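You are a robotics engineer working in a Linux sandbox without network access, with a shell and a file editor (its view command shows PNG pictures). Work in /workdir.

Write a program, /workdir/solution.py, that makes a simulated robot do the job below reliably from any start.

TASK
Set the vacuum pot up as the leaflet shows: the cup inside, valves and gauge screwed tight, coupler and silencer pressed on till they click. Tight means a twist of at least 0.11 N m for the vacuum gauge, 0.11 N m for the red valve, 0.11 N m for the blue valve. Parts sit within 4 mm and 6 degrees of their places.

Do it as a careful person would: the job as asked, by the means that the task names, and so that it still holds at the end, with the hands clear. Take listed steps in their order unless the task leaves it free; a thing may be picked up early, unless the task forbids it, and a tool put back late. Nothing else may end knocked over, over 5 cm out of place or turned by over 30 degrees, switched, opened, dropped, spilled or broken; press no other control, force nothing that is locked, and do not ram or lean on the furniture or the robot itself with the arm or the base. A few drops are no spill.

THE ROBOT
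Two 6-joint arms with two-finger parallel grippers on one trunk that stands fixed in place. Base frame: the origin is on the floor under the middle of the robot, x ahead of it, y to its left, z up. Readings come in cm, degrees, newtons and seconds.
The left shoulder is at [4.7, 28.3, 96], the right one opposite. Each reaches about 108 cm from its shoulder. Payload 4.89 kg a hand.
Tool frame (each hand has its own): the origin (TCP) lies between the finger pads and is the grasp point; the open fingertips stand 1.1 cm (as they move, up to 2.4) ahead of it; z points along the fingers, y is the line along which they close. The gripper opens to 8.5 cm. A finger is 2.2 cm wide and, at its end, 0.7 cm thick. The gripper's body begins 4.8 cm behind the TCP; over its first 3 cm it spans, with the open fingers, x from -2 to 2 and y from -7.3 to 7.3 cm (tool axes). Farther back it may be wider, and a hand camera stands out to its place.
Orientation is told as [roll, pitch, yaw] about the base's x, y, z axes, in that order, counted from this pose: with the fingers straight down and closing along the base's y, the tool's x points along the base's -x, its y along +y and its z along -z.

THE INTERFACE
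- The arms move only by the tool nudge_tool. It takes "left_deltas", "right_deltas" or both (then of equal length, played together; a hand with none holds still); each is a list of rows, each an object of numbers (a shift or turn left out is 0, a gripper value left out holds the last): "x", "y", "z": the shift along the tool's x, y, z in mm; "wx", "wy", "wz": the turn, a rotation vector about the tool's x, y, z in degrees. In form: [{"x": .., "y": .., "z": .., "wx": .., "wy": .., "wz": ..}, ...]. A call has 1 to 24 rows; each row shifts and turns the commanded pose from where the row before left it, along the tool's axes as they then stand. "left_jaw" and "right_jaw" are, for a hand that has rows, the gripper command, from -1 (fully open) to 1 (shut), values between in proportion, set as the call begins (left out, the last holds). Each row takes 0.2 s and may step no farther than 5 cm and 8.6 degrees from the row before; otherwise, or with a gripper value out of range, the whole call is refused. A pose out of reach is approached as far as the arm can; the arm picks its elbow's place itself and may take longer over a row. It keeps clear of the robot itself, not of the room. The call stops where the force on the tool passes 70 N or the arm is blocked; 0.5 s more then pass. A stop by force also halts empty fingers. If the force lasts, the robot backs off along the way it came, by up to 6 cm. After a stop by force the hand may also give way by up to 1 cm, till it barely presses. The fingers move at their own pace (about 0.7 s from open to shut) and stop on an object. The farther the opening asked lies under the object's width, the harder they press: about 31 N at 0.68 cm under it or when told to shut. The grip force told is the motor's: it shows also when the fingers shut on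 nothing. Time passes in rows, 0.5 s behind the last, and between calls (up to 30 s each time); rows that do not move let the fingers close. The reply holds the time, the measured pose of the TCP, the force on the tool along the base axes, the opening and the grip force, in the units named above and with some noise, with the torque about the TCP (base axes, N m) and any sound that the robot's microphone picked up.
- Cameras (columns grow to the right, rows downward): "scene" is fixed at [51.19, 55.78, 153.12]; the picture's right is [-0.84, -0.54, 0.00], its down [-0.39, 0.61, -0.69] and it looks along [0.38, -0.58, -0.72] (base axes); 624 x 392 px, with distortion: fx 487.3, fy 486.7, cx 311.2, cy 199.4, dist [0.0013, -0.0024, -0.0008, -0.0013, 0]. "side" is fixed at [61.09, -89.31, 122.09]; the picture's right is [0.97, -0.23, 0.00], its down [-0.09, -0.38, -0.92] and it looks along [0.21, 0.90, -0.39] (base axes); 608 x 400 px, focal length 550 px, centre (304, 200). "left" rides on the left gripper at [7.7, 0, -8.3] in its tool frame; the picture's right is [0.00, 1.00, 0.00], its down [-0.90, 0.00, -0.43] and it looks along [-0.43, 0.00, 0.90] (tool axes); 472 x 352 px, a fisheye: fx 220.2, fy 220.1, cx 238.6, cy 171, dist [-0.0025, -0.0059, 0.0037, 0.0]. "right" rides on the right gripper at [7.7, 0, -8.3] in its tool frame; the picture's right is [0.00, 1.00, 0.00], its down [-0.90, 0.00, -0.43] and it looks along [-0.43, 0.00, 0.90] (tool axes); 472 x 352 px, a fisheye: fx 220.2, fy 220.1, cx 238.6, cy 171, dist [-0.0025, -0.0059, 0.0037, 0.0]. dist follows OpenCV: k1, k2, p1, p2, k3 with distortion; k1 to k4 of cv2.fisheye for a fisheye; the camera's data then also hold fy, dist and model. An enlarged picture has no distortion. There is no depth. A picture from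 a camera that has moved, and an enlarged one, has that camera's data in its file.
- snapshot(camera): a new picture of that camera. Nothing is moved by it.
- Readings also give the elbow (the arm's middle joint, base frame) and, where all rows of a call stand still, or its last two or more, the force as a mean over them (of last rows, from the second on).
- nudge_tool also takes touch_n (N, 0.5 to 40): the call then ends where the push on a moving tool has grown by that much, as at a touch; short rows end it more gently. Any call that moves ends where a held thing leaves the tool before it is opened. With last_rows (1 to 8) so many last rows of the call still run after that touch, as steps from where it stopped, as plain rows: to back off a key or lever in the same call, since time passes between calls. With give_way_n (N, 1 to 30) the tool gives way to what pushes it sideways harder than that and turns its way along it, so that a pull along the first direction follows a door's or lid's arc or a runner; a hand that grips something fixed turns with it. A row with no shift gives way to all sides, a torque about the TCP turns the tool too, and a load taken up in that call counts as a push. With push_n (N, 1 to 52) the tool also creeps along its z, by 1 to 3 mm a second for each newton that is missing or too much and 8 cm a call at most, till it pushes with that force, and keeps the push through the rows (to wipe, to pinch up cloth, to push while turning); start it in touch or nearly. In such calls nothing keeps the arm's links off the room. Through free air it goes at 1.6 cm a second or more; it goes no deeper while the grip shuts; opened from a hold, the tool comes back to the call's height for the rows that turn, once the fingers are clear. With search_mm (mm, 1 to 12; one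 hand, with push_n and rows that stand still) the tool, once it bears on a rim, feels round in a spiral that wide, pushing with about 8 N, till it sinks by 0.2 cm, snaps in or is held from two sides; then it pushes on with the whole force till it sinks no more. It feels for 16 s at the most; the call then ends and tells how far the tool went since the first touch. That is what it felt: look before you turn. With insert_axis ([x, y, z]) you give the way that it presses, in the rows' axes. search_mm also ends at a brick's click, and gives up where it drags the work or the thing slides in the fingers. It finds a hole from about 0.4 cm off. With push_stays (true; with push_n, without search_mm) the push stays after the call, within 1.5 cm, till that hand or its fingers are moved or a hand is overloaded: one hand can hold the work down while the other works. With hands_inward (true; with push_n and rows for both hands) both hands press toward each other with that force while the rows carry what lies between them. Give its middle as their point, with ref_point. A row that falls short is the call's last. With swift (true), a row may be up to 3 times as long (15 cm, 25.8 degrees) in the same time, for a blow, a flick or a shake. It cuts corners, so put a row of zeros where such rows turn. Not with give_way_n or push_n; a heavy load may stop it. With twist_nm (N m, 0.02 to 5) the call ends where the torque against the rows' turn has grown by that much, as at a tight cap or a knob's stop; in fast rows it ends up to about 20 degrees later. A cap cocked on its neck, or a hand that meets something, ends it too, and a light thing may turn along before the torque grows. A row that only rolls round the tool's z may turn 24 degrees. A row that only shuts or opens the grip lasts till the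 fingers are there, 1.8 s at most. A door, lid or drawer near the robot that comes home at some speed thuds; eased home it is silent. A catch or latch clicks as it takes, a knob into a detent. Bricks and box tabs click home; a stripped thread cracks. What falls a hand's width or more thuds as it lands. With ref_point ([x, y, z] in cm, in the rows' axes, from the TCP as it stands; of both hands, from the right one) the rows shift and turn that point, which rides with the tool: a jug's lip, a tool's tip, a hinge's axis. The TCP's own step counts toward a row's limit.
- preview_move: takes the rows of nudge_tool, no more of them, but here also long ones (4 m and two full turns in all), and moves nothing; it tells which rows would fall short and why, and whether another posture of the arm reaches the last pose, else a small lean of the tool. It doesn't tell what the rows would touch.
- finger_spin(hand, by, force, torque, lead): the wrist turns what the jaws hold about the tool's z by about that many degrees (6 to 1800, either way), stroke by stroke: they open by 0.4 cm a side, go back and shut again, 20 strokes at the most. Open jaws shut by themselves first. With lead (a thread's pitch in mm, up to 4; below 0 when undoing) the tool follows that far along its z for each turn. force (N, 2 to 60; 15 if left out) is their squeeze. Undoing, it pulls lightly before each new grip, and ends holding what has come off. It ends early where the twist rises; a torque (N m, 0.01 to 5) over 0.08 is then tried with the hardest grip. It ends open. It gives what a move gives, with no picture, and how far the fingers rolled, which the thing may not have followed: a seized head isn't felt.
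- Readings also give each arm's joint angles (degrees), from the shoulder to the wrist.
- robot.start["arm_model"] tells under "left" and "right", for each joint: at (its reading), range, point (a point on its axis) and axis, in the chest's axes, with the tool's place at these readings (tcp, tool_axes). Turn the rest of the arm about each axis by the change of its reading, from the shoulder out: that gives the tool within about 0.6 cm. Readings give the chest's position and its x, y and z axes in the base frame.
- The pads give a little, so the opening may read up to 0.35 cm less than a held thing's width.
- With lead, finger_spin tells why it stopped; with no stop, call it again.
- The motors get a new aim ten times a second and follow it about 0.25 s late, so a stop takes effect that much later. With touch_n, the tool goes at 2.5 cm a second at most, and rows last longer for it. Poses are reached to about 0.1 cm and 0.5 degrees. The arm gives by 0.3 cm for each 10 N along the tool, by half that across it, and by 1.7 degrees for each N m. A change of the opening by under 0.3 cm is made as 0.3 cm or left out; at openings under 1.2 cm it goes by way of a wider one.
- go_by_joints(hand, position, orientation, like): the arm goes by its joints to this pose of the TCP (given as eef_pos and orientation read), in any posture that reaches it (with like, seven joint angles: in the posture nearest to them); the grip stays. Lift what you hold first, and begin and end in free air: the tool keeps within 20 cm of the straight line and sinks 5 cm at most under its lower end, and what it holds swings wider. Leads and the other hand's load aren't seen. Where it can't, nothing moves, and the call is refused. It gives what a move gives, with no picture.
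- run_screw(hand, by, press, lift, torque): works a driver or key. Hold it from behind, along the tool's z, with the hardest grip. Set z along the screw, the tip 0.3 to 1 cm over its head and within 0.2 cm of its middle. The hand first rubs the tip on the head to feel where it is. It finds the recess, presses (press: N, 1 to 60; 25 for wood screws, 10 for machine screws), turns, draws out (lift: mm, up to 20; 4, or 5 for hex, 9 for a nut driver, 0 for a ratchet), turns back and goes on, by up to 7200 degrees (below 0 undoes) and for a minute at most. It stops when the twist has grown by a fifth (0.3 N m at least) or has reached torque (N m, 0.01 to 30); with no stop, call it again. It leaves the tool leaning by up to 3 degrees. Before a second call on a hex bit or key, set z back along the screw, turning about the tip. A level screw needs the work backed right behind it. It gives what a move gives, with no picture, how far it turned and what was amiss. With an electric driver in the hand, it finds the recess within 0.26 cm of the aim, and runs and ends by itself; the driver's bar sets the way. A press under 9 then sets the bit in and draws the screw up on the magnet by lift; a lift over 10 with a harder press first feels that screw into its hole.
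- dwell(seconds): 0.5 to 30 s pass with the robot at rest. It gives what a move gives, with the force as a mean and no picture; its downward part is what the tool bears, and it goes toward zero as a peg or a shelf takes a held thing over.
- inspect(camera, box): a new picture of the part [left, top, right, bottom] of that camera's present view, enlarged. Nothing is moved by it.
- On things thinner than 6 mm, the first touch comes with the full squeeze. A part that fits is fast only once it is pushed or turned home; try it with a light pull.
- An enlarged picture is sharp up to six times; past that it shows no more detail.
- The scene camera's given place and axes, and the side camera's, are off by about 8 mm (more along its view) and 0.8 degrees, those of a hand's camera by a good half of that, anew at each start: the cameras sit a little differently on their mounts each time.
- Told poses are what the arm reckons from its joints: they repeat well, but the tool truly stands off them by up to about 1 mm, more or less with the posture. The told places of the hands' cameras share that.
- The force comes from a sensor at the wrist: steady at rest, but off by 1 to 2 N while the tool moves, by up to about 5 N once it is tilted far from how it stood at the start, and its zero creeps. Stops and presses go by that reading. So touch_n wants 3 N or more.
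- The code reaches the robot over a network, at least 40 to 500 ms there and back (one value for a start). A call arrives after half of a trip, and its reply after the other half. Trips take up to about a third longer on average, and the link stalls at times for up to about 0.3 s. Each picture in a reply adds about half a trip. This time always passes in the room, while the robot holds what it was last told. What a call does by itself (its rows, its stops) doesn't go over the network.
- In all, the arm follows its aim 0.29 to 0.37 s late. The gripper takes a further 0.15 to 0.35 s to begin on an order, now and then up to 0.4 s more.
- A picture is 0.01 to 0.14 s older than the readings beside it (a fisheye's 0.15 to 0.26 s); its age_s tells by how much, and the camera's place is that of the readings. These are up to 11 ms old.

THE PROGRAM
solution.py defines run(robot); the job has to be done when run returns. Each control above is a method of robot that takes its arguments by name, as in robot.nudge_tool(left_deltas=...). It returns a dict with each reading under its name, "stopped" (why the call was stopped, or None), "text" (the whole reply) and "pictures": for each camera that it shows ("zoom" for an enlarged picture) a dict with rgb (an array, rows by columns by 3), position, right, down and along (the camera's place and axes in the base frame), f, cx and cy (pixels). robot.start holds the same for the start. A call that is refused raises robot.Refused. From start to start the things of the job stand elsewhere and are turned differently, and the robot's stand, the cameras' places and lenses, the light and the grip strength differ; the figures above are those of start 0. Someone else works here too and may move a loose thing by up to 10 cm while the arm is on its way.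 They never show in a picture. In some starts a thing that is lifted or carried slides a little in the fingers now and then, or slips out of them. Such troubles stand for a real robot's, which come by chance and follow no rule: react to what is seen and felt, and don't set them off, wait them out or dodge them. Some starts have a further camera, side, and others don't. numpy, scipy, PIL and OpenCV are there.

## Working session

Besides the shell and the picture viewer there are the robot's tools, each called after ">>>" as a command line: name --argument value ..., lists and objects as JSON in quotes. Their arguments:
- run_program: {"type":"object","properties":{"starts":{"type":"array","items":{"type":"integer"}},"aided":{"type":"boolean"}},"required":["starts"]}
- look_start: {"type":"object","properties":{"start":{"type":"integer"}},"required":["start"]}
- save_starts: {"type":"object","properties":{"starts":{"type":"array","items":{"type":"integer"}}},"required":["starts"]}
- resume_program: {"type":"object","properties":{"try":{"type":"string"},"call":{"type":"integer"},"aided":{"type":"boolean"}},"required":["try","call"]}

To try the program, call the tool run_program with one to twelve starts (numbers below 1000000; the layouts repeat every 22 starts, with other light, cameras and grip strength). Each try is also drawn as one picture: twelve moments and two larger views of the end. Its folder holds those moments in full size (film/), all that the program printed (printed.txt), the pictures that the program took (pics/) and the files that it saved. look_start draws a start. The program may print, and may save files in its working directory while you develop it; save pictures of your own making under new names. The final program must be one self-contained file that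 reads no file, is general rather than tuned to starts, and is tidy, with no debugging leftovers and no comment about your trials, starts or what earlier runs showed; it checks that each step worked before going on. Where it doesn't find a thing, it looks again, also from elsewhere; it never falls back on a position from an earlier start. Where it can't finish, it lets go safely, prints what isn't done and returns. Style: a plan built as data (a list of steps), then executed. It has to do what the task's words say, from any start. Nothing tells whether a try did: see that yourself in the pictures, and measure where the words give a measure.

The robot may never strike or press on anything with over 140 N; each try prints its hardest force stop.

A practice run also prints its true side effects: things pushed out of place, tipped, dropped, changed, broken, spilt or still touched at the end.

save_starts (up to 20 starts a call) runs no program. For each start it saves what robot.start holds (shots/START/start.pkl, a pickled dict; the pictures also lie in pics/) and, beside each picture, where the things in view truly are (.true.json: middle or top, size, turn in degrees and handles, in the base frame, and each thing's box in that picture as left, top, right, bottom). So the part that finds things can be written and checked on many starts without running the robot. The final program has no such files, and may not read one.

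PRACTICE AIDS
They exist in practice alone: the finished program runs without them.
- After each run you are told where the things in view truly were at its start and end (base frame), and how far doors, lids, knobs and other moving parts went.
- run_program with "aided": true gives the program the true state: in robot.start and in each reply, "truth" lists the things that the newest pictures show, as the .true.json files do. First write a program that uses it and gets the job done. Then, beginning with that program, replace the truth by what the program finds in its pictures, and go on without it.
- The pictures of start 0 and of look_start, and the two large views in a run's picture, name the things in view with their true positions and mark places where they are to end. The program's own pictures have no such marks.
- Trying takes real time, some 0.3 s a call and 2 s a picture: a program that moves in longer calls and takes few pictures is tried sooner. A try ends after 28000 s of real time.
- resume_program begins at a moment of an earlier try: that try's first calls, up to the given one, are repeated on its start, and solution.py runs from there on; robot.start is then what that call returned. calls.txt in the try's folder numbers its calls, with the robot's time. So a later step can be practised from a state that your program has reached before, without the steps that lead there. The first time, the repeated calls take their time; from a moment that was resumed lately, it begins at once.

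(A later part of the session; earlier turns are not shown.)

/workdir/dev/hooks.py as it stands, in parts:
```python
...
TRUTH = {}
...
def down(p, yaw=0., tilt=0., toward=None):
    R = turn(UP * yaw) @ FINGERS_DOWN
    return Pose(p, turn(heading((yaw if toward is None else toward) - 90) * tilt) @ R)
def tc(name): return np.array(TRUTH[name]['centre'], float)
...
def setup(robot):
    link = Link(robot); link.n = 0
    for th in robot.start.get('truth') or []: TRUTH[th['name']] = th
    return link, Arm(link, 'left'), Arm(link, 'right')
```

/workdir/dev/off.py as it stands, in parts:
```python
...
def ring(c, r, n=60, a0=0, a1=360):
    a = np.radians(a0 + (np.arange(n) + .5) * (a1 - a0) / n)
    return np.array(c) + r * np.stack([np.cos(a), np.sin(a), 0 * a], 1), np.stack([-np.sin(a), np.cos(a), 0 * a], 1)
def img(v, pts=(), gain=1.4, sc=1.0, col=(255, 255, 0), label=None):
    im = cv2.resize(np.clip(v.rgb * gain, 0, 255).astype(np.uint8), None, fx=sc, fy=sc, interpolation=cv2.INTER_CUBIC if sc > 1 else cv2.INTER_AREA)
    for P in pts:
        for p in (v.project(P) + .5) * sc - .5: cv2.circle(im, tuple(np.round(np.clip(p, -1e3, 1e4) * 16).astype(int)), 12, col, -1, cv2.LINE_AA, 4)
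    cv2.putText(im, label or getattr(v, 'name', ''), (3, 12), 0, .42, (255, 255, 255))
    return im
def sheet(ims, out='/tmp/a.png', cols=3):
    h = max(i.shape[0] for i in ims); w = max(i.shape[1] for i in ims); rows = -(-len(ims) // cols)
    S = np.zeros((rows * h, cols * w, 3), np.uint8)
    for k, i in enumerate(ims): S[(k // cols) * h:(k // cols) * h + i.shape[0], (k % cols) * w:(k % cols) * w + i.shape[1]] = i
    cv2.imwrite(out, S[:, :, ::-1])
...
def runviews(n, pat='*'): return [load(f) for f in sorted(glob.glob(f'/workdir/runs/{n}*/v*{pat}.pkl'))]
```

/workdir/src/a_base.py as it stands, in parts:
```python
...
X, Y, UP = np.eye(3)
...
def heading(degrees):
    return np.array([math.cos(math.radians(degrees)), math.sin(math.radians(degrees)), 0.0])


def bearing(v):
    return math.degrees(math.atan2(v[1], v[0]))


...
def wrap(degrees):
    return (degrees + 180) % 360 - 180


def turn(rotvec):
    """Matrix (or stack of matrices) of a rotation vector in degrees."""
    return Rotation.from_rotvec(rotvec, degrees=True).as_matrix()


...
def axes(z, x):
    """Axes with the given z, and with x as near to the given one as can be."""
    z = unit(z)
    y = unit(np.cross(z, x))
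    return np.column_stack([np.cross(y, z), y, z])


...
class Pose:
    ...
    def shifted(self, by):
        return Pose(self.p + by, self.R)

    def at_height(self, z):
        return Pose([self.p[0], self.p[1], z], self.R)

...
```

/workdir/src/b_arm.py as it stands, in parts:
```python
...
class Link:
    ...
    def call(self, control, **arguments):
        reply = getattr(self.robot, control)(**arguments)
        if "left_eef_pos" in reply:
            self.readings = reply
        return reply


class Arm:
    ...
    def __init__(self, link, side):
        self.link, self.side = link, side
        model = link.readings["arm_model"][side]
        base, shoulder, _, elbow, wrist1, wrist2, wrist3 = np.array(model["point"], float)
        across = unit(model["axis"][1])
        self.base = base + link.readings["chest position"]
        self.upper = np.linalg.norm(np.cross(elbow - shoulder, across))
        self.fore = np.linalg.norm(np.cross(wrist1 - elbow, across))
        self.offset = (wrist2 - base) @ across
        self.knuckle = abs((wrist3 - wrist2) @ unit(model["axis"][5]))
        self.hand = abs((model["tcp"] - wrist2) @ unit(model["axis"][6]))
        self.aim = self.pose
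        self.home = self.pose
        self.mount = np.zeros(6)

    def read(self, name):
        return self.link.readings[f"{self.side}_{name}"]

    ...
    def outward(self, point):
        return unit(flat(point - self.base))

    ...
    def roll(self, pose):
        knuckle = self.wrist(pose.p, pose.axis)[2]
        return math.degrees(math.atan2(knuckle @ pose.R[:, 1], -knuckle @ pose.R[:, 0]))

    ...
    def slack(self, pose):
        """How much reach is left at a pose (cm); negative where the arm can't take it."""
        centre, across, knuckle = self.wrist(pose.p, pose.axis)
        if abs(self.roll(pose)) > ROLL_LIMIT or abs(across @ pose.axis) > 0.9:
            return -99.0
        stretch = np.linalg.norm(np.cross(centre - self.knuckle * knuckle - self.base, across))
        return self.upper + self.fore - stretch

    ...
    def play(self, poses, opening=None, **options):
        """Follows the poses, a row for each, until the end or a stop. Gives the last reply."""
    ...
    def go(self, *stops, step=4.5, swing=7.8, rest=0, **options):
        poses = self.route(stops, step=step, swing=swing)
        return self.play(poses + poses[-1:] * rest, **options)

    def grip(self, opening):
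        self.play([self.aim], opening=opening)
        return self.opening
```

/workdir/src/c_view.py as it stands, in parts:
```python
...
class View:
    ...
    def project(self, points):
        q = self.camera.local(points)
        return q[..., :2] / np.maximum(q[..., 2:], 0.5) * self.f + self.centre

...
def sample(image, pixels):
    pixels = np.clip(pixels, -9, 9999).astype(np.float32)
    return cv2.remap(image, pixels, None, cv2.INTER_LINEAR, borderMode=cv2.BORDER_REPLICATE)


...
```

```bash
cd /workdir; cat src/c_view.py; cat dev/hooks.py dev/off.py dev/b.sh dev/e4.py
```

```text
# ---------------------------------------------------------------- pictures

class View:
    """An enlarged picture from a hand camera, with that camera's corrected place."""

    def __init__(self, picture, tool, opening, mount):
        self.rgb = picture["rgb"].astype(np.float32)
        self.size = np.array(self.rgb.shape[1::-1])
        self.tool, self.opening = tool, opening
        self.told = Pose(picture["position"], axes(picture["along"], picture["right"]))
        self.f, self.centre = picture["f"], np.array([picture["cx"], picture["cy"]])
        self.blurred = {}
        self.remount(mount)

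    def remount(self, mount):
        """mount: the camera's shift (cm) and turn (degrees) on the hand, in tool axes."""
        self.camera = Pose(self.told.p + self.tool.R @ mount[:3],
                           turn(self.tool.R @ mount[3:]) @ self.told.R)

    def project(self, points):
        q = self.camera.local(points)
        return q[..., :2] / np.maximum(q[..., 2:], 0.5) * self.f + self.centre

    def shows(self, pixels, border=3):
        return ((pixels > border) & (pixels < self.size - 1 - border)).all(-1)

    def soft(self, sigma):
        if sigma not in self.blurred:
            self.blurred[sigma] = cv2.GaussianBlur(self.rgb, (0, 0), sigma)
        return self.blurred[sigma]

    def normals(self, points, tangents):
        """Pixels of points on edges, and the directions across these edges in the picture."""
        pixels = self.project(points)
        along = unit(self.project(points + 0.01 * tangents) - pixels)
        return pixels, along[..., ::-1] * [1, -1]

    def find_edges(self, pixels, normals, reach):
        """The best edge within reach of each pixel, along its normal, and its contrast."""
        steps = np.arange(-reach - 1, reach + 1.01, 0.5)
        profile = sample(self.soft(1.0), pixels[:, None] + normals[:, None] * steps[:, None])
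        slope = np.linalg.norm(profile[:, 2:] - profile[:, :-2], axis=2)
        steps = steps[1:-1]
        peak = (slope[:, 1:-1] >= slope[:, :-2]) & (slope[:, 1:-1] >= slope[:, 2:])
        worth = np.sqrt(slope[:, 1:-1]) * peak * (1 - 0.6 * (steps[1:-1] / reach) ** 2)
        k, i = worth.argmax(1) + 1, np.arange(len(pixels))
        a, b, c = slope[i, k - 1], slope[i, k], slope[i, k + 1]
        fine = np.clip(0.5 * (a - c) / np.minimum(a - 2 * b + c, -1e-6), -1, 1)
        return pixels + normals * (steps[k] + 0.5 * fine)[:, None], b * peak[i, k - 1]

    def edge_score(self, pixels, normals, scale):
        """How well each of a batch of outlines lies on edges: 0 to 1."""
        image = self.soft(scale)
        step = sample(image, pixels + scale * normals) - sample(image, pixels - scale * normals)
        contrast = np.sqrt((step * step).sum(-1))
        return (contrast / (contrast + 14) * self.shows(pixels)).mean(-1)


def sample(image, pixels):
    pixels = np.clip(pixels, -9, 9999).astype(np.float32)
    return cv2.remap(image, pixels, None, cv2.INTER_LINEAR, borderMode=cv2.BORDER_REPLICATE)


def camera_of(tool):
    return tool @ CAMERA


def enlarge(arm, point, radius):
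    """An enlarged picture of a ball of that radius round the point."""
    lens = arm.link.robot.start["pictures"][arm.side]
    height, width = lens["rgb"].shape[:2]
    q = camera_of(arm.pose).local(point)
    middle = unit(q[:2]) * math.radians(between(q, UP)) * lens["f"] + [lens["cx"], lens["cy"]]
    half = max(lens["f"] * math.atan(radius / np.linalg.norm(q)), 25)
    middle = np.clip(middle, half, np.array([width, height]) - half)
    box = [int(round(n)) for n in (*(middle - half), *(middle + half))]
    picture = arm.link.call("inspect", camera=arm.side, box=box)["pictures"]["zoom"]
    return View(picture, arm.pose, arm.opening, arm.mount)


def search(score, start, spread, rounds=8, batch=240):
    """Cross-entropy search for the best value of a score that takes a batch of guesses."""
    random = np.random.default_rng(1)
    best, mean, cover = np.array(start, float), np.array(start, float), np.diag(np.square(spread, dtype=float))
    for _ in range(rounds):
        guesses = np.vstack([best, random.multivariate_normal(mean, cover, batch, check_valid="ignore")])
        scores = score(guesses)
        elite = guesses[np.argsort(-scores)[:batch // 10]]
        best, mean = elite[0], elite.mean(0)
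        cover = 0.75 * np.atleast_2d(np.cov(elite.T)) + 0.25 * cover
    return best, scores.max()


def polish(outline, start, reaches, stiffness=0.0):
    """Fits outline(x), a list of (view, points, tangents), to the edges in the views.

    Gives x and the share of the outline that then lies on an edge."""
    x = start = np.array(start, float)
    for reach in reaches:
        found = []
        for view, points, tangents in outline(x):
            pixels, normals = view.normals(points, tangents)
            edges, contrast = view.find_edges(pixels, normals, reach)
            shown = view.shows(pixels)
            found.append((edges, normals, np.clip((contrast - 3) / 6, 0, 1) * shown, shown))

        def misses(x):
            return np.concatenate([((edges - view.project(points)) * normals).sum(1)
                                   for (view, points, _), (edges, normals, _, _) in zip(outline(x), found)])

        weights, shown = (np.concatenate([f[i] for f in found]) for i in (2, 3))
        x = least_squares(lambda x: np.r_[misses(x) * weights, (x - start) * stiffness], x,
                          loss="cauchy", f_scale=max(0.5, reach / 5), max_nfev=12).x
    return x, ((np.abs(misses(x)) < 1.2) & (weights > 0.2)).sum() / max(shown.sum(), 0.5 * len(shown))


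def line(a, b, count):
    a, b = np.array(a, float), np.array(b, float)
    t = (np.arange(count)[:, None] + 0.5) / count
    return a + t * (b - a), np.tile(unit(b - a), (count, 1))


def joined(pieces):
    return tuple(np.concatenate(column) for column in zip(*pieces))


def pad_outline(opening, signs):
    """The edges of the finger pads that the hand's own camera sees, in the tool frame."""
    y, tip = opening / 2, tip_depth(opening)
    front, rear = tip - 0.5, tip - PAD_LENGTH
    points, tangents = joined([
        line([-1.1, y, front], [-1.1, y, rear + 0.3], 24),
        line([-0.65, y, tip], [0.65, y, tip], 14),
        line([1.09, y + 0.152, front], [1.09, y + 0.152, rear + 0.3], 24),
        line([1.09, y + 0.657, front], [1.09, y + 0.657, rear + 0.7], 24),
        line([1.09, y + 0.25, rear], [1.09, y + 0.55, rear], 8)])
    return joined([(points * [1, s, 1], tangents * [1, s, 1]) for s in signs])


def mount_from_fingers(shots):
    """The camera's true seat on the hand, from (view, finger signs) pairs that show the pads."""
    outlines = []
    for view, signs in shots:
        view.remount(np.zeros(6))
        points, tangents = pad_outline(view.opening, signs)
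        outlines.append((view, view.tool(points), tangents @ view.tool.R.T))

    def score(shifts, scale):
        total = 0
        for view, points, tangents in outlines:
            pixels = view.project(points - (shifts @ view.tool.R.T)[:, None])
            total += view.edge_score(pixels, view.normals(points, tangents)[1], scale)
        return total

    def outline(mount):
        for view, _, _ in outlines:
            view.remount(mount)
        return outlines

    seeds = [search(lambda s: score(s, 5.0), CAMERA.axis * depth, [0.45] * 3, 6, 400)[0]
             for depth in (-1.0, 0.0, 1.0)]
    shifts = [search(lambda s: score(s, 2.0), seed, [0.12] * 3, 5) for seed in seeds]
    shift = max(shifts, key=lambda found: found[1])[0]
    return polish(outline, np.r_[shift, 0, 0, 0], (6, 4, 3, 2), [0, 0, 0, 0.5, 0.5, 0.5])


def calibrate(arm):
    """Finds how the hand's camera sits; tells how much of the pads' outline was seen."""
    shots = []
    for opening, groups in ((2.0, [(-1, 1)]), (FULL_OPENING, [(-1,), (1,)])):
        arm.grip(opening)
        for signs in groups:
            middle = [0, np.mean(signs) * (opening / 2 + 0.3), tip_depth(opening) - 1.9]
            shots.append((enlarge(arm, arm.pose(middle), 2.7), signs))
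    arm.mount, share = mount_from_fingers(shots)
    return share


# ---- development hooks
import pickle, time
np.set_printoptions(suppress=True, linewidth=200, precision=2)
TRUTH = {}
_call = Link.call
def _logged(self, control, **kw):
    t = time.time()
    rep = _call(self, control, **kw)
    self.n = getattr(self, 'n', 0) + 1
    for th in rep.get('truth') or []: TRUTH[th['name']] = th
    if control != 'inspect':
        h = kw.get('hand') or ('left' if 'left_deltas' in kw else 'right')
        l = self.readings
        extra = ' / '.join(x for x in rep['text'].split('\n') if not x.startswith(('left_', 'right_', 'chest', 'clock', 'left joints', 'right joints', 'stops so far')))
        opt = {k: (len(v) if 'deltas' in k else (round(v, 2) if isinstance(v, float) else v)) for k, v in kw.items() if k != 'hand'}
        print(f'  [{self.n}] {l["clock"]} {control[:6]}', ' '.join(f'{k.replace("_deltas","").replace("left_","").replace("right_","")}={v}' for k, v in opt.items()), l[h + '_eef_pos'], l[h + '_orientation'], 'F', l[h + '_wrist_force'], 'M', l[h + '_moment'], 'w', l[h + '_width'], l[h + '_gripper_force'], '|', extra[:330])
    return rep
Link.call = _logged
_enlarge = enlarge
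TAG = ['']
def enlarge(arm, point, radius):
    v = _enlarge(arm, point, radius)
    name = f'v{arm.link.n:03d}{TAG[0]}'
    pic = dict(rgb=v.rgb.astype(np.uint8), position=v.told.p, along=v.told.axis, right=v.told.R[:, 0], f=v.f, cx=v.centre[0], cy=v.centre[1])
    pickle.dump(dict(pic=pic, tool=(v.tool.p, v.tool.R), opening=v.opening, mount=arm.mount, side=arm.side, truth=dict(TRUTH), point=np.array(point), radius=radius), open(name + '.pkl', 'wb'))
    v.name = name
    return v
def look_pose(point, yaw, elev, dist):
    along = heading(yaw) * math.cos(math.radians(elev)) - UP * math.sin(math.radians(elev))
    cam = Pose(np.array(point) - along * dist, axes(along, heading(yaw + 90)))
    return cam @ CAMERA.inverse()
def down(p, yaw=0., tilt=0., toward=None):
    R = turn(UP * yaw) @ FINGERS_DOWN
    return Pose(p, turn(heading((yaw if toward is None else toward) - 90) * tilt) @ R)
def tc(name): return np.array(TRUTH[name]['centre'], float)
def ring(c, r, n=60, a0=0, a1=360):
    a = np.radians(a0 + (np.arange(n) + .5) * (a1 - a0) / n)
    return np.array(c) + r * np.stack([np.cos(a), np.sin(a), 0 * a], 1), np.stack([-np.sin(a), np.cos(a), 0 * a], 1)
def setup(robot):
    link = Link(robot); link.n = 0
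    for th in robot.start.get('truth') or []: TRUTH[th['name']] = th
    return link, Arm(link, 'left'), Arm(link, 'right')
import glob, sys
exec(''.join(open(f).read() for f in sorted(glob.glob('/workdir/src/[a-y]_*.py'))))
import pickle, time
np.set_printoptions(suppress=True, linewidth=200, precision=3)
def load(f, mount=None):
    d = pickle.load(open(f, 'rb'))
    v = View(d['pic'], Pose(*d['tool']), d['opening'], d['mount'] if mount is None else mount); v.d = d; v.name = f.split('/')[-1][:-4]
    return v
def ring(c, r, n=60, a0=0, a1=360):
    a = np.radians(a0 + (np.arange(n) + .5) * (a1 - a0) / n)
    return np.array(c) + r * np.stack([np.cos(a), np.sin(a), 0 * a], 1), np.stack([-np.sin(a), np.cos(a), 0 * a], 1)
def img(v, pts=(), gain=1.4, sc=1.0, col=(255, 255, 0), label=None):
    im = cv2.resize(np.clip(v.rgb * gain, 0, 255).astype(np.uint8), None, fx=sc, fy=sc, interpolation=cv2.INTER_CUBIC if sc > 1 else cv2.INTER_AREA)
    for P in pts:
        for p in (v.project(P) + .5) * sc - .5: cv2.circle(im, tuple(np.round(np.clip(p, -1e3, 1e4) * 16).astype(int)), 12, col, -1, cv2.LINE_AA, 4)
    cv2.putText(im, label or getattr(v, 'name', ''), (3, 12), 0, .42, (255, 255, 255))
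    return im
def sheet(ims, out='/tmp/a.png', cols=3):
    h = max(i.shape[0] for i in ims); w = max(i.shape[1] for i in ims); rows = -(-len(ims) // cols)
    S = np.zeros((rows * h, cols * w, 3), np.uint8)
    for k, i in enumerate(ims): S[(k // cols) * h:(k // cols) * h + i.shape[0], (k % cols) * w:(k % cols) * w + i.shape[1]] = i
    cv2.imwrite(out, S[:, :, ::-1])
def plane(v, O, U, W, ru, rw, px, step=.5, gain=1.4):
    a = np.arange(ru[0], ru[1], px); b = np.arange(rw[0], rw[1], px)
    im = np.clip(sample(v.rgb, v.project(np.array(O, float) + a[None, :, None] * np.array(U) + b[:, None, None] * np.array(W))) * gain, 0, 255).astype(np.uint8); ov = im.copy()
    for a in np.arange(np.ceil(ru[0] / step) * step, ru[1], step):
        x = int(round((a - ru[0]) / px)); cv2.line(ov, (x, 0), (x, im.shape[0]), (255, 255, 0), 1); cv2.putText(im, '%g' % round(a, 2), (x + 2, 10), 0, .35, (255, 255, 0))
    for a in np.arange(np.ceil(rw[0] / step) * step, rw[1], step):
        y = int(round((a - rw[0]) / px)); cv2.line(ov, (0, y), (im.shape[1], y), (255, 255, 0), 1); cv2.putText(im, '%g' % round(a, 2), (0, y - 2), 0, .35, (255, 255, 0))
    return cv2.addWeighted(im, .78, ov, .22, 0)
def runviews(n, pat='*'): return [load(f) for f in sorted(glob.glob(f'/workdir/runs/{n}*/v*{pat}.pkl'))]
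#!/bin/bash
cd /workdir; cat src/[a-y]_*.py dev/hooks.py "$@" > solution.py
def run(robot):
    link, L, R = setup(robot)
    for arm, ys in ((L, (12, 36)), (R, (-8, -30))):
        for k, y in enumerate(ys):
            arm.go(down([77, y, 104]), rest=2); TAG[0] = 'sur'
            for x in (68, 89): enlarge(arm, [x, y, 75], 16)
            if k == 0:
                TAG[0] = 'cal'; print('CAL', arm.side, calibrate(arm), arm.mount)
        if arm is L: L.go(down([62, 42, 104]))
    TAG[0] = 'pre'
    for arm in (R, L):
        names = [n for n in ('red valve', 'blue valve', 'hose coupler', 'silencer', 'vacuum gauge') if (tc(n)[1] > 0) == (arm is L)]
        for n in sorted(names, key=lambda n: tc(n)[1]):
            c = tc(n); TAG[0] = n.replace(' ', '')
            for dy in (-8, 8):
                P = down(c + [-1, dy, 14])
                for t in (0, 8, 16, 24):
                    cam = c + [-8 - t / 4, dy, 22]
                    P = down([0, 0, 0], 0, t); P = P.shifted(cam - P(CAMERA.p))
                    if arm.slack(P) > 1: break
                arm.go(P, rest=2); enlarge(arm, c, 4.5)
        if arm is R: R.go(down([62, -42, 100]))
```

View /workdir/start0/pics/000_scene.png

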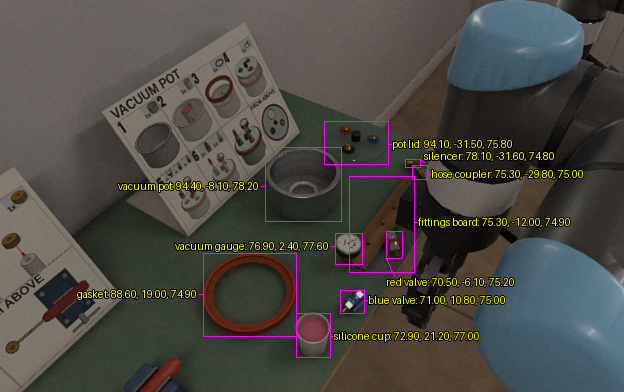

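```bash
cd /workdir; ls shots/0 shots/0/pics runs/006_start3 | head -80; cat shots/0/pics/000_scene.true.json | head -c 2500; echo; cd dev; python3 -c "
from off import *
vs=runviews('006_start3','sur')
sheet([img(v,sc=.7) for v in vs],cols=4)
"
```

```text
runs/006_start3:
calls.txt
film
film.png
pics
printed.txt
solution.py
v002sur.pkl
v003sur.pkl
v005cal.pkl
v007cal.pkl
v008cal.pkl
v010sur.pkl
v011sur.pkl
v014sur.pkl
v015sur.pkl
v017cal.pkl
v019cal.pkl
v020cal.pkl
v022sur.pkl
v023sur.pkl
v025bluevalve.pkl
v027bluevalve.pkl
v029hosecoupler.pkl
v031hosecoupler.pkl
v033redvalve.pkl
v035redvalve.pkl
v037silencer.pkl
v039silencer.pkl
v042vacuumgauge.pkl
v044vacuumgauge.pkl

shots/0:
pics
start.pkl

shots/0/pics:
000_left.json
000_left.png
000_left.true.json
000_right.json
000_right.png
000_right.true.json
000_scene.json
000_scene.png
000_scene.true.json
000_side.json
000_side.png
000_side.true.json
{"time_s": 0.0, "things": [{"name": "vacuum pot", "centre": [94.4, -8.1, 78.2], "size": [16.2, 16.2, 8.5], "yaw": 49.0, "tilt": 0, "foot_top_z": [74.0, 82.5], "box": [265, 147, 341, 221]}, {"name": "silicone cup", "centre": [72.9, 21.2, 77.0], "size": [5.6, 5.6, 6.0], "yaw": 102.0, "tilt": 0, "foot_top_z": [74.0, 80.0], "box": [296, 313, 330, 357]}, {"name": "gasket", "centre": [88.6, 19.0, 74.9], "size": [17.5, 17.5, 1.8], "yaw": -84.0, "tilt": 0, "foot_top_z": [74.0, 75.8], "box": [203, 253, 296, 336]}, {"name": "pot lid", "centre": [94.1, -31.5, 75.8], "size": [16.2, 16.2, 3.6], "yaw": 5.0, "tilt": 0, "foot_top_z": [74.0, 77.6], "box": [324, 121, 388, 164]}, {"name": "red valve", "centre": [70.5, -6.1, 75.2], "size": [2.2, 2.8, 5.4], "yaw": -161.0, "tilt": 100, "foot_top_z": [73.3, 77.2], "box": [386, 231, 402, 258]}, {"name": "blue valve", "centre": [71.0, 10.8, 75.0], "size":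 [2.2, 2.8, 5.4], "yaw": 170.0, "tilt": 90, "foot_top_z": [73.5, 76.5], "box": [340, 290, 364, 313]}, {"name": "vacuum gauge", "centre": [76.9, 2.4, 77.6], "size": [5.0, 5.0, 5.4], "yaw": -69.0, "tilt": 0, "foot_top_z": [74.9, 80.3], "box": [335, 233, 362, 264]}, {"name": "hose coupler", "centre": [75.3, -29.8, 75.0], "size": [2.0, 2.0, 4.5], "yaw": -14.0, "tilt": 90, "foot_top_z": [74.0, 76.0], "box": [412, 165, 427, 179]}, {"name": "silencer", "centre": [78.1, -31.6, 74.8], "size": [1.8, 1.7, 3.5], "yaw": -57.0, "tilt": 98, "foot_top_z": [73.7, 75.9], "box": [405, 159, 420, 167]}, {"name": "fittings board", "centre": [75.3, -12.0, 74.9], "size": [29.0, 5.0, 1.9], "yaw": -90.0, "tilt": 0, "foot_top_z": [74.0, 75.9], "box": [349, 176, 414, 272]}]}
```

View /tmp/a.png

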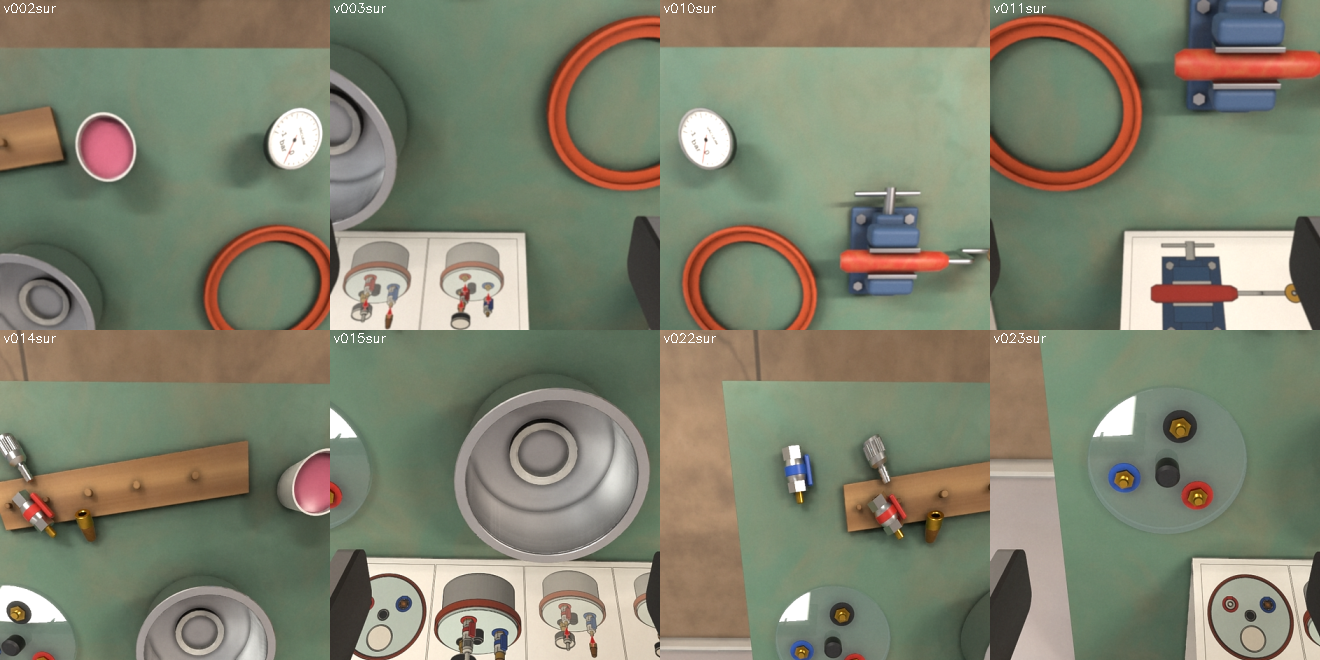

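```bash
cd /workdir; python3 - <<'E'
s=open('dev/hooks.py').read()
s=s.replace("TRUTH = {}\n","TRUTH = {}\n_LOG = open('log.txt', 'w')\ndef log(*a): print(*a, file=_LOG, flush=True)\n")
s=s.replace("        print(f'  [{self.n}]","        log(f'  [{self.n}]")
open('dev/hooks.py','w').write(s)
E
cd dev; python3 - <<'E'
from off import *
for n in (0,3,5):
    for v in runviews(f'006_start{n}','sur')[-1:]:
        t=v.d['truth']['pot lid']; c=np.array(t['centre']); c[2]=75.3
        a=np.arange(0,360,2.)
        best={}
        cols=np.array([sample(v.rgb, v.project(ring(c+4.5*heading(k),1.4,16)[0])[None])[0].mean(0) for k in a])
        print(n,t['yaw'],'red',a[np.argmax(cols[:,0]-cols[:,1])]-t['yaw'],'blue',a[np.argmax(cols[:,2]-cols[:,0])]-t['yaw'],'black',a[np.argmin(cols.sum(1))]-t['yaw'])
E
cat ../runs/006_start0/printed.txt | tail -5 | cut -c1-600
```

```text
0 5.0 red 329.0 blue 211.0 black 89.0
3 75.0 red -29.0 blue 211.0 black 93.0
5 44.0 red -32.0 blue 212.0 black 88.0
  [36] 43.6 nudge_ right=11 [61.92, -41.96, 100.04] [0.2, -0.1, -0.1] F [-0.5, 0.3, -0.1] M [-0.04, -0.07, -0.01] w 8.5 0.2 | 
  [37] 47.2 nudge_ left=14 [76.58, -5.67, 91.24] [0.0, 0.0, 0.0] F [0.0, -0.1, -0.2] M [0.0, 0.0, -0.04] w 8.5 0.1 | 
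  [39] 49.6 nudge_ left=6 [76.62, 10.38, 91.28] [-0.1, 0.0, 0.0] F [0.0, -0.2, -0.5] M [0.04, 0.0, -0.01] w 8.5 0.0 | 
  [41] 52.0 nudge_ left=5 [70.68, 2.78, 88.63] [0.0, 0.0, 0.0] F [0.2, 0.3, 0.1] M [-0.01, 0.04, 0.01] w 8.5 0.1 | 
  [43] 54.5 nudge_ left=6 [70.68, 18.76, 88.69] [-0.1, 0.0, 0.0] F [0.2, -0.3, -0.3] M [0.08, 0.03, 0.0] w 8.5 0.2 | 
```

```bash
cd /workdir; cat > dev/e5.py <<'E'
def tilted(arm, p, tilt, roll=0., toward=None):
    out = arm.outward(p) if toward is None else toward
    z = -UP * math.cos(math.radians(tilt)) + out * math.sin(math.radians(tilt))
    return Pose(p, axes(z, -out) @ turn(UP * roll))
def up(P, h): return P.shifted(UP * h)
def refresh(arm, *names):
    for c in ('scene', 'side'): arm.link.call('snapshot', camera=c)
    for n in names: log('   TRUTH', n, TRUTH[n]['centre'], TRUTH[n]['yaw'], TRUTH[n]['tilt'], TRUTH[n]['foot_top_z'])
def run(robot):
    link, L, R = setup(robot)
    pot = tc('vacuum pot'); out = R.outward(pot)
    g = Pose(pot - 7.6 * out, axes(-UP, np.cross(UP, out))).at_height(83.2)
    log('roll', R.roll(g), R.slack(g))
    R.go(up(g, 8), opening=3.5); R.go(g, step=2); R.grip(0)
    R.go(g.shifted(np.array([86, -12.5, pot[2]]) - pot), step=1.2, rest=1); R.grip(3.5)
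    R.go(up(R.aim, 8), down([62, -42, 104]))
    refresh(R, 'vacuum pot'); pot = tc('vacuum pot')
    cup = tc('silicone cup'); out = L.outward(pot)
    g = tilted(L, [cup[0], cup[1], 79.7], 18, toward=out)
    L.go(up(g, 8), opening=7.5); L.go(g, step=2); L.grip(5.35)
    q = Pose([pot[0], pot[1], 79.7], g.R); log('slack', L.slack(up(q, 10)), L.slack(q))
    L.go(up(g, 10), up(q, 10), up(q, 2), step=3, rest=2)
    L.go(up(q, -.3), step=.5, touch_n=3)
    refresh(L, 'silicone cup')
    L.grip(6.3); L.go(up(L.aim, 10), step=2)
    refresh(L, 'silicone cup', 'vacuum pot')
    gk = tc('gasket'); out = L.outward(gk)
    g = Pose(gk - 7.83 * out, axes(-UP, np.cross(UP, out))).at_height(76.7)
    log('roll', L.roll(g), L.slack(g))
    L.go(up(g, 14), up(g, 4), opening=4); L.go(g, step=2); L.grip(0)
    out = L.outward(pot)
    q = Pose(pot - 7.83 * out, axes(-UP, np.cross(UP, out))).at_height(76.7 + 7.8); log('slack', L.slack(up(q, 4)), L.slack(q))
    L.go(up(g, 12), step=3, rest=2); refresh(L, 'gasket')
    L.go(up(q, 4), up(q, 1.5), step=3, rest=2); refresh(L, 'gasket')
    L.go(up(q, -.5), step=.4, touch_n=4); refresh(L, 'gasket')
    L.grip(3.5); L.go(up(L.aim, 6), down([62, 42, 104]))
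    refresh(L, 'gasket', 'vacuum pot')
    lid = tc('pot lid'); out = R.outward(lid)
    g = down([lid[0], lid[1], 78.2], 5 + 90 - 90)
    R.go(up(g, 10), up(g, 4), opening=4); R.go(g, step=2); R.grip(0)
    want = bearing(-R.outward(pot)); 
    q = down([pot[0], pot[1], 78.2 + 8.9], wrap(want + 180 - 95 + 60)); log('slack', R.slack(up(q, 4)), R.roll(g), R.roll(q))
    R.go(up(g, 12), step=3, rest=2); refresh(R, 'pot lid')
    R.go(up(q, 3), up(q, 1.5), step=3, rest=2); refresh(R, 'pot lid')
    R.go(up(q, -.5), step=.4, touch_n=8); refresh(R, 'pot lid', 'gasket')
    R.grip(4); R.go(up(R.aim, 6), down([62, -42, 104]))
    refresh(R, 'pot lid', 'gasket', 'vacuum pot', 'silicone cup')
E
dev/b.sh dev/e5.py
```

```text
(no output)
```

>>> run_program --starts '[0]' --aided true

```text
start 0: the program ran to its end; ended at 77 s after 51 calls; force stops 0; side effects: none; picture: runs/007_start0/film.png
truly, at the start (base frame, cm): vacuum pot middle [94.4, -8.1, 78.2], turned 49.0 degrees; silicone cup middle [72.9, 21.2, 77.0], turned 102.0 degrees; gasket middle [88.6, 19.0, 74.9], turned -84.0 degrees; pot lid middle [94.1, -31.5, 75.8], turned 5.0 degrees; red valve middle [70.5, -6.1, 75.2], turned -161.0 degrees; blue valve middle [71.0, 10.8, 75.0], turned 170.0 degrees; vacuum gauge middle [76.9, 2.4, 77.6], turned -69.0 degrees; hose coupler middle [75.3, -29.8, 75.0], turned -14.0 degrees; silencer middle [78.1, -31.6, 74.8], turned -57.0 degrees; fittings board middle [75.3, -12.0, 74.9], turned -90.0 degrees
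truly, at the end (base frame, cm): vacuum pot middle [86.0, -12.4, 78.2], turned 50.0 degrees; silicone cup middle [86.0, -12.4, 77.9], turned 102.0 degrees; gasket middle [86.0, -12.4, 82.7], turned -102.0 degrees; pot lid middle [94.1, -31.7, 75.8], turned 5.0 degrees; red valve middle [70.5, -6.1, 75.2], turned -161.0 degrees; blue valve middle [71.0, 10.8, 75.0], turned 170.0 degrees; vacuum gauge middle [76.9, 2.4, 77.6], turned -69.0 degrees; hose coupler middle [75.3, -29.8, 75.0], turned -14.0 degrees; silencer middle [78.1, -31.6, 74.8], turned -57.0 degrees; thumb nut middle [87.5, 57.0, 85.3], turned -90.0 degrees; clogged roller middle [87.5, 57.0, 80.7], turned -90.0 degrees; scrap tray middle [80.0, 69.0, 75.6], turned -90.0 degrees; fittings board middle [75.3, -12.0, 74.9], turned -90.0 degrees
```

```bash
cd /workdir; cat runs/007_start0/log.txt | grep -v snapsh | cut -c1-230
```

```text
roll 81.14635083997864 4.820265239981282
  [1] 2.8 nudge_ right=10 jaw=0.18 [87.27, -10.75, 91.27] [-0.4, 0.1, -68.9] F [-0.7, -0.1, 0.4] M [0.02, -0.12, 0.01] w 3.47 0.0 | 
  [2] 4.5 nudge_ right=4 [87.31, -10.79, 83.19] [-0.3, 0.2, -68.8] F [0.3, 0.2, 0.5] M [-0.05, 0.04, 0.01] w 3.47 0.1 | 
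  [3] 6.4 nudge_ right=1 jaw=1.0 [87.33, -10.78, 83.22] [0.5, 0.1, -69.0] F [-1.0, 0.3, 0.4] M [0.12, -0.2, 0.02] w 0.9 30.7 | 
  [4] 9.1 nudge_ right=9 [79.02, -15.15, 83.22] [0.6, 0.0, -68.7] F [4.1, 3.0, 0.1] M [0.11, -0.29, 0.18] w 0.9 30.7 | 
  [5] 11.2 nudge_ right=1 jaw=0.18 [79.01, -15.15, 83.22] [0.7, 0.0, -68.7] F [0.4, 0.1, 0.3] M [-0.02, 0.05, 0.01] w 3.55 0.1 | 
  [6] 14.6 nudge_ right=12 [61.97, -42.0, 104.02] [-0.2, -0.2, -0.1] F [0.0, 0.4, 0.0] M [-0.06, 0.02, 0.0] w 3.55 0.0 | 
   TRUTH vacuum pot [86.0, -12.4, 78.2] 50.0 0 [74.0, 82.5]
  [9] 17.6 nudge_ left=7 jaw=-0.76 [72.91, 21.19, 87.71] [0.0, -18.0, -34.4] F [0.4, 0.1, -0.2] M [0.02, 0.03, -0.01] w 7.53 0.0 | 
  [10] 19.3 nudge_ left=4 [72.9, 21.18, 79.69] [0.1, -18.2, -34.4] F [0.9, 0.1, -0.7] M [0.0, 0.1, -0.03] w 7.53 0.0 | 
  [11] 20.7 nudge_ left=1 jaw=-0.26 [72.9, 21.18, 79.7] [0.1, -18.2, -34.4] F [1.0, -0.5, -0.5] M [0.04, 0.09, -0.01] w 5.42 2.7 | 
slack 1.7928079987257917 2.882298787790674
  [12] 26.0 nudge_ left=22 [85.96, -12.39, 81.63] [0.1, -18.2, -34.4] F [1.0, 0.2, -1.8] M [-0.02, 0.13, -0.03] w 5.42 3.3 | 
  [13] 27.7 nudge_ left=5 touch_n=3 [85.98, -12.4, 80.47] [0.1, -18.1, -34.4] F [0.7, 0.2, -1.4] M [0.02, 0.11, 0.0] w 5.42 2.7 | stopped in row 5 (left hand): the force on the tool changed by as much as was asked; the commanded p
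   TRUTH silicone cup [86.0, -12.4, 78.0] 102.0 0 [75.0, 81.0]
  [16] 29.9 nudge_ left=1 jaw=-0.48 [85.98, -12.4, 80.53] [0.1, -18.2, -34.4] F [0.6, 0.2, -0.6] M [-0.03, 0.08, -0.01] w 6.32 0.0 | 
  [17] 31.8 nudge_ left=5 [86.0, -12.37, 90.52] [0.1, -18.2, -34.4] F [0.6, 0.0, -0.9] M [-0.04, 0.06, -0.04] w 6.32 0.1 | 
   TRUTH silicone cup [86.0, -12.4, 77.9] 102.0 0 [74.9, 80.9]
   TRUTH vacuum pot [86.0, -12.4, 78.2] 50.0 0 [74.0, 82.5]
roll 99.90601185986974 14.770115942649952
  [20] 36.2 nudge_ left=13 jaw=0.06 [80.9, 21.12, 80.78] [-0.1, -0.3, -105.5] F [-0.3, -0.4, 0.0] M [0.07, -0.05, 0.0] w 4.06 0.2 | 
  [21] 37.5 nudge_ left=2 [80.88, 21.12, 76.76] [-0.2, -0.3, -105.5] F [-0.3, 0.2, -0.4] M [-0.02, -0.04, 0.01] w 4.02 0.0 | 
  [22] 39.1 nudge_ left=1 jaw=1.0 [80.88, 21.13, 76.79] [-0.1, -0.3, -105.5] F [-0.9, -0.2, 2.6] M [-0.04, 0.16, -0.04] w 1.79 31.0 | 
slack 2.034441093675099 2.7753806458232333
  [23] 41.2 nudge_ left=6 [80.95, 21.09, 88.73] [-0.3, -0.3, -105.5] F [-0.4, 0.0, -1.3] M [0.04, 0.02, -0.01] w 1.79 31.2 | 
   TRUTH gasket [88.5, 19.0, 86.8] -84.0 0 [85.9, 87.7]
  [26] 45.4 nudge_ left=13 [79.44, -8.04, 86.16] [0.1, -0.3, -124.0] F [-0.1, -0.3, -0.9] M [0.09, 0.02, 0.0] w 1.79 30.6 | 
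   TRUTH gasket [86.0, -12.4, 84.3] -102.0 0 [83.3, 85.2]
  [29] 48.1 nudge_ left=5 touch_n=4 [79.43, -7.99, 84.6] [0.2, -0.3, -123.9] F [0.6, -0.2, -0.1] M [0.02, 0.04, 0.0] w 1.79 31.1 | stopped in row 5 (left hand): the force on the tool changed by as much as was asked; the commanded 
   TRUTH gasket [86.0, -12.4, 82.7] -102.0 0 [81.8, 83.7]
  [32] 50.4 nudge_ left=1 jaw=0.18 [79.43, -8.0, 84.59] [-0.3, -0.1, -123.9] F [0.2, -0.1, 0.0] M [0.03, 0.03, 0.03] w 3.51 0.1 | 
  [33] 55.4 nudge_ left=20 [62.25, 41.95, 104.31] [0.4, 0.1, -0.1] F [-0.1, -0.3, -0.4] M [0.07, -0.02, -0.02] w 3.51 0.0 | 
   TRUTH gasket [86.0, -12.4, 82.7] -102.0 0 [81.8, 83.6]
   TRUTH vacuum pot [86.0, -12.4, 78.2] 50.0 0 [74.0, 82.5]
  [36] 59.2 nudge_ right=11 jaw=0.06 [94.2, -31.65, 82.25] [-0.3, -0.2, 4.9] F [-0.3, -0.4, 0.2] M [0.06, -0.05, 0.02] w 4.06 0.1 | 
  [37] 60.5 nudge_ right=2 [94.19, -31.64, 78.18] [-0.3, -0.2, 4.9] F [-0.4, 0.1, 0.6] M [-0.02, -0.06, 0.01] w 4.06 0.0 | 
  [38] 62.1 nudge_ right=1 jaw=1.0 [94.18, -31.65, 78.18] [-0.2, -0.2, 4.9] F [-0.1, -1.0, 0.2] M [0.18, -0.01, 0.02] w 2.42 30.8 | 
slack 5.001227349764093 -6.891473006890606 25.960403051331777
  [39] 63.8 nudge_ right=6 [94.17, -31.65, 90.09] [-0.3, -0.2, 4.9] F [-0.1, -0.1, -0.5] M [0.0, -0.01, -0.02] w 0.0 21.2 | stopped in row 5 (right hand): the held thing left the tool; the commanded pose is now the measured one
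   TRUTH pot lid [94.1, -31.7, 75.8] 5.0 0 [74.0, 77.6]
  [42] 67.5 nudge_ right=10 [85.98, -12.36, 88.62] [0.0, 0.0, -14.5] F [-0.2, -0.3, 0.1] M [0.07, -0.01, 0.01] w 0.0 20.9 | 
   TRUTH pot lid [94.1, -31.7, 75.8] 5.0 0 [74.0, 77.6]
  [45] 70.1 nudge_ right=5 touch_n=8 [85.98, -12.36, 86.58] [0.0, 0.1, -14.5] F [-0.3, -0.3, 0.7] M [0.04, -0.06, 0.02] w 0.0 21.8 | 
   TRUTH pot lid [94.1, -31.7, 75.8] 5.0 0 [74.0, 77.6]
   TRUTH gasket [86.0, -12.4, 82.7] -102.0 0 [81.8, 83.6]
  [48] 72.6 nudge_ right=1 jaw=0.06 [85.98, -12.36, 86.61] [0.0, 0.0, -14.5] F [-0.5, -0.5, 0.6] M [0.08, -0.09, 0.02] w 4.02 0.0 | 
  [49] 75.7 nudge_ right=11 [61.94, -41.96, 104.04] [0.1, -0.1, -0.2] F [-0.3, 0.4, -0.5] M [-0.05, -0.04, -0.02] w 4.02 0.1 | 
   TRUTH pot lid [94.1, -31.7, 75.8] 5.0 0 [74.0, 77.6]
   TRUTH gasket [86.0, -12.4, 82.7] -102.0 0 [81.8, 83.6]
   TRUTH vacuum pot [86.0, -12.4, 78.2] 50.0 0 [74.0, 82.5]
   TRUTH silicone cup [86.0, -12.4, 77.9] 102.0 0 [74.9, 80.9]
```

View /workdir/runs/007_start0/film.png

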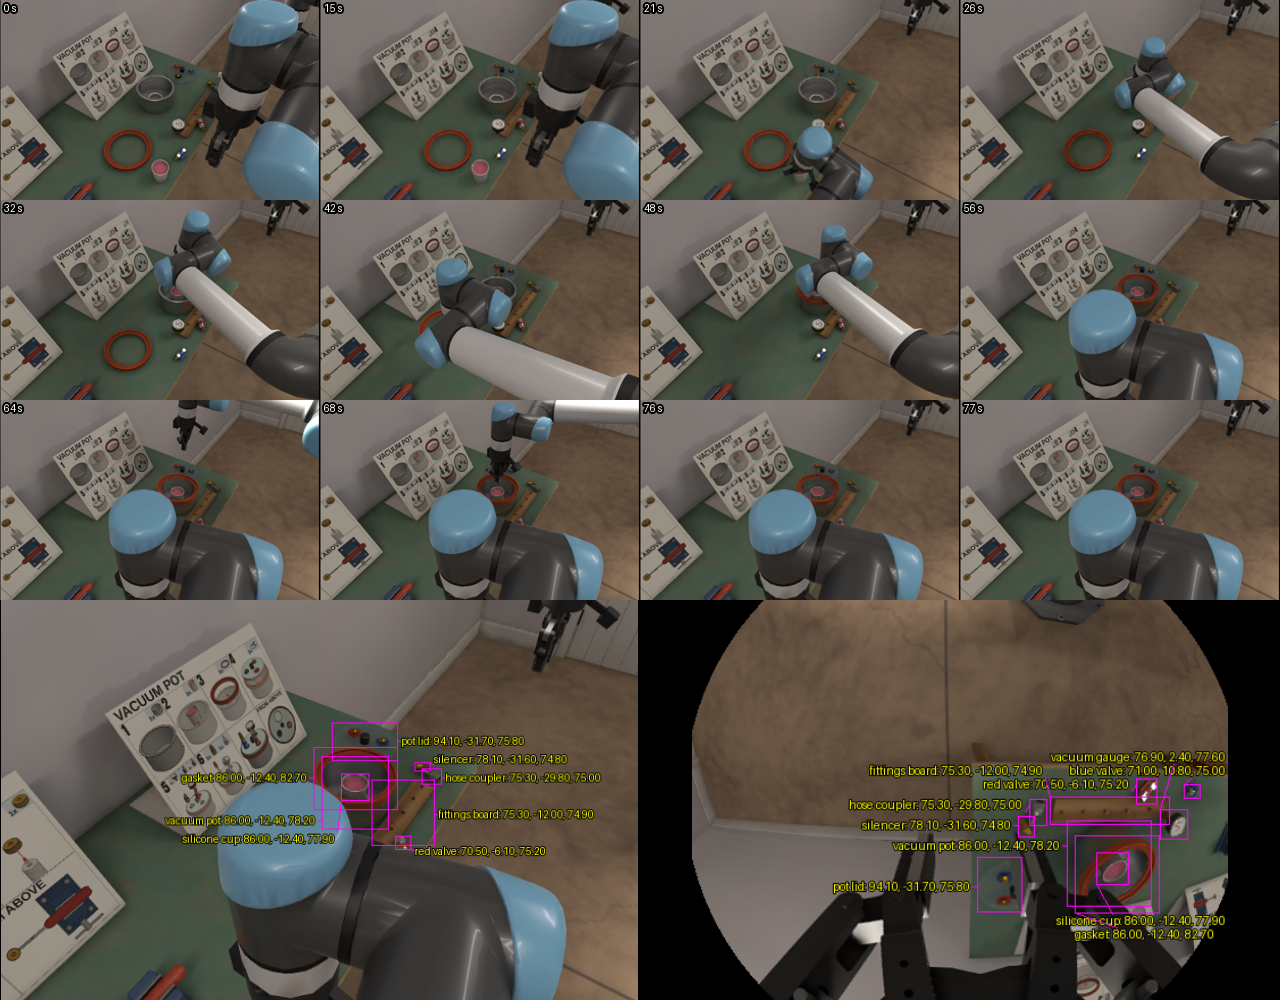

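```bash
cd /workdir; python3 - <<'E'
s=open('dev/e5.py').read()
h=s[:s.index('def run')]
open('dev/hooks.py','a').write(h)
s=open('src/b_arm.py').read()
s=s.replace('''        return self.play(poses + poses[-1:] * rest, **options)
''','''        reply = self.play(poses + poses[-1:] * rest, **options)
        if rest:
            self.aim = self.pose
        return reply
''')
s=s.replace('model = link.readings["arm_model"][side]','model = link.robot.start["arm_model"][side]')
open('src/b_arm.py','w').write(s)
E
cat > dev/e6.py <<'E'
def run(robot):
    link, L, R = setup(robot)
    for h in (.5, .5, 1, 3, 5):
        R.go(up(R.aim, h), step=1, rest=3); refresh(R, 'pot lid')
E
dev/b.sh dev/e6.py; cat runs/007_start0/calls.txt | sed -n 34,42p
```

```text
34 55.6 s snapshot
35 56.0 s snapshot
36 59.2 s nudge_tool
37 60.5 s nudge_tool
38 62.1 s nudge_tool
39 63.8 s nudge_tool
40 64.1 s snapshot
41 64.5 s snapshot
42 67.5 s nudge_tool
```

>>> resume_program --try "007_start0" --call 38 --aided true

```text
start 0: the program ran to its end; ended at 75 s after 15 calls; force stops 0; side effects: none; picture: runs/008_start0/film.png
truly, at the start (base frame, cm): vacuum pot middle [94.4, -8.1, 78.2], turned 49.0 degrees; silicone cup middle [72.9, 21.2, 77.0], turned 102.0 degrees; gasket middle [88.6, 19.0, 74.9], turned -84.0 degrees; pot lid middle [94.1, -31.5, 75.8], turned 5.0 degrees; red valve middle [70.5, -6.1, 75.2], turned -161.0 degrees; blue valve middle [71.0, 10.8, 75.0], turned 170.0 degrees; vacuum gauge middle [76.9, 2.4, 77.6], turned -69.0 degrees; hose coupler middle [75.3, -29.8, 75.0], turned -14.0 degrees; silencer middle [78.1, -31.6, 74.8], turned -57.0 degrees; fittings board middle [75.3, -12.0, 74.9], turned -90.0 degrees
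truly, at the end (base frame, cm): vacuum pot middle [86.0, -12.4, 78.2], turned 50.0 degrees; silicone cup middle [86.0, -12.4, 77.9], turned 102.0 degrees; gasket middle [86.0, -12.4, 82.7], turned -102.0 degrees; pot lid middle [94.1, -31.6, 75.8], turned 5.0 degrees; red valve middle [70.5, -6.1, 75.2], turned -161.0 degrees; blue valve middle [71.0, 10.8, 75.0], turned 170.0 degrees; vacuum gauge middle [76.9, 2.4, 77.6], turned -69.0 degrees; hose coupler middle [75.3, -29.8, 75.0], turned -14.0 degrees; silencer middle [78.1, -31.6, 74.8], turned -57.0 degrees; fittings board middle [75.3, -12.0, 74.9], turned -90.0 degrees; vacuum pot leaflet middle [117.9, -6.0, 87.3], turned -90.0 degrees; clogged roller middle [87.5, 57.0, 80.7], turned -90.0 degrees; scrap tray middle [80.0, 69.0, 75.6], turned -90.0 degrees
```

```bash
cd /workdir; cat runs/008_start0/log.txt | grep -v snapsh | cut -c1-260; ls runs/008_start0/*
```

```text
  [1] 63.9 nudge_ right=4 [94.18, -31.67, 78.54] [-0.2, -0.2, 4.9] F [0.1, -0.1, -4.2] M [0.03, 0.01, 0.01] w 2.42 31.3 | 
   TRUTH pot lid [94.1, -31.6, 76.2] 5.0 0 [74.4, 78.0]
  [4] 66.3 nudge_ right=4 [94.21, -31.68, 79.21] [-0.2, -0.2, 4.9] F [0.0, 0.3, -4.1] M [-0.05, 0.0, -0.01] w 2.42 31.0 | 
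   TRUTH pot lid [94.1, -31.6, 76.8] 5.0 0 [75.0, 78.6]
  [7] 68.7 nudge_ right=4 [94.21, -31.69, 80.15] [-0.3, -0.2, 4.9] F [-0.1, 0.3, -4.7] M [-0.04, -0.01, -0.02] w 2.42 30.9 | 
   TRUTH pot lid [94.1, -31.7, 77.8] 5.0 0 [76.0, 79.6]
  [10] 71.0 nudge_ right=6 [94.22, -31.68, 83.19] [-0.3, -0.2, 4.9] F [0.0, 0.1, -0.2] M [-0.01, 0.0, 0.0] w 0.0 21.5 | stopped in row 6 (right hand): the held thing left the tool; the commanded pose is now the measured one
   TRUTH pot lid [94.1, -31.6, 75.8] 5.0 0 [74.0, 77.6]
  [13] 74.2 nudge_ right=8 [94.18, -31.74, 88.18] [-0.3, -0.2, 4.9] F [-0.5, -0.3, -0.5] M [0.06, -0.08, -0.01] w 0.0 21.3 | 
   TRUTH pot lid [94.1, -31.6, 75.8] 5.0 0 [74.0, 77.6]
runs/008_start0/calls.txt
runs/008_start0/film.png
runs/008_start0/log.txt
runs/008_start0/printed.txt
runs/008_start0/solution.py

runs/008_start0/film:
00_0s.png
01_6s.png
02_21s.png
03_26s.png
04_32s.png
05_45s.png
06_55s.png
07_64s.png
08_67s.png
09_69s.png
10_74s.png
11_75s.png

runs/008_start0/pics:
050_scene.json
050_scene.png
051_side.json
051_side.png
053_scene.json
053_scene.png
054_side.json
054_side.png
056_scene.json
056_scene.png
057_side.json
057_side.png
059_scene.json
059_scene.png
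060_side.json
060_side.png
062_scene.json
062_scene.png
063_side.json
063_side.png
```

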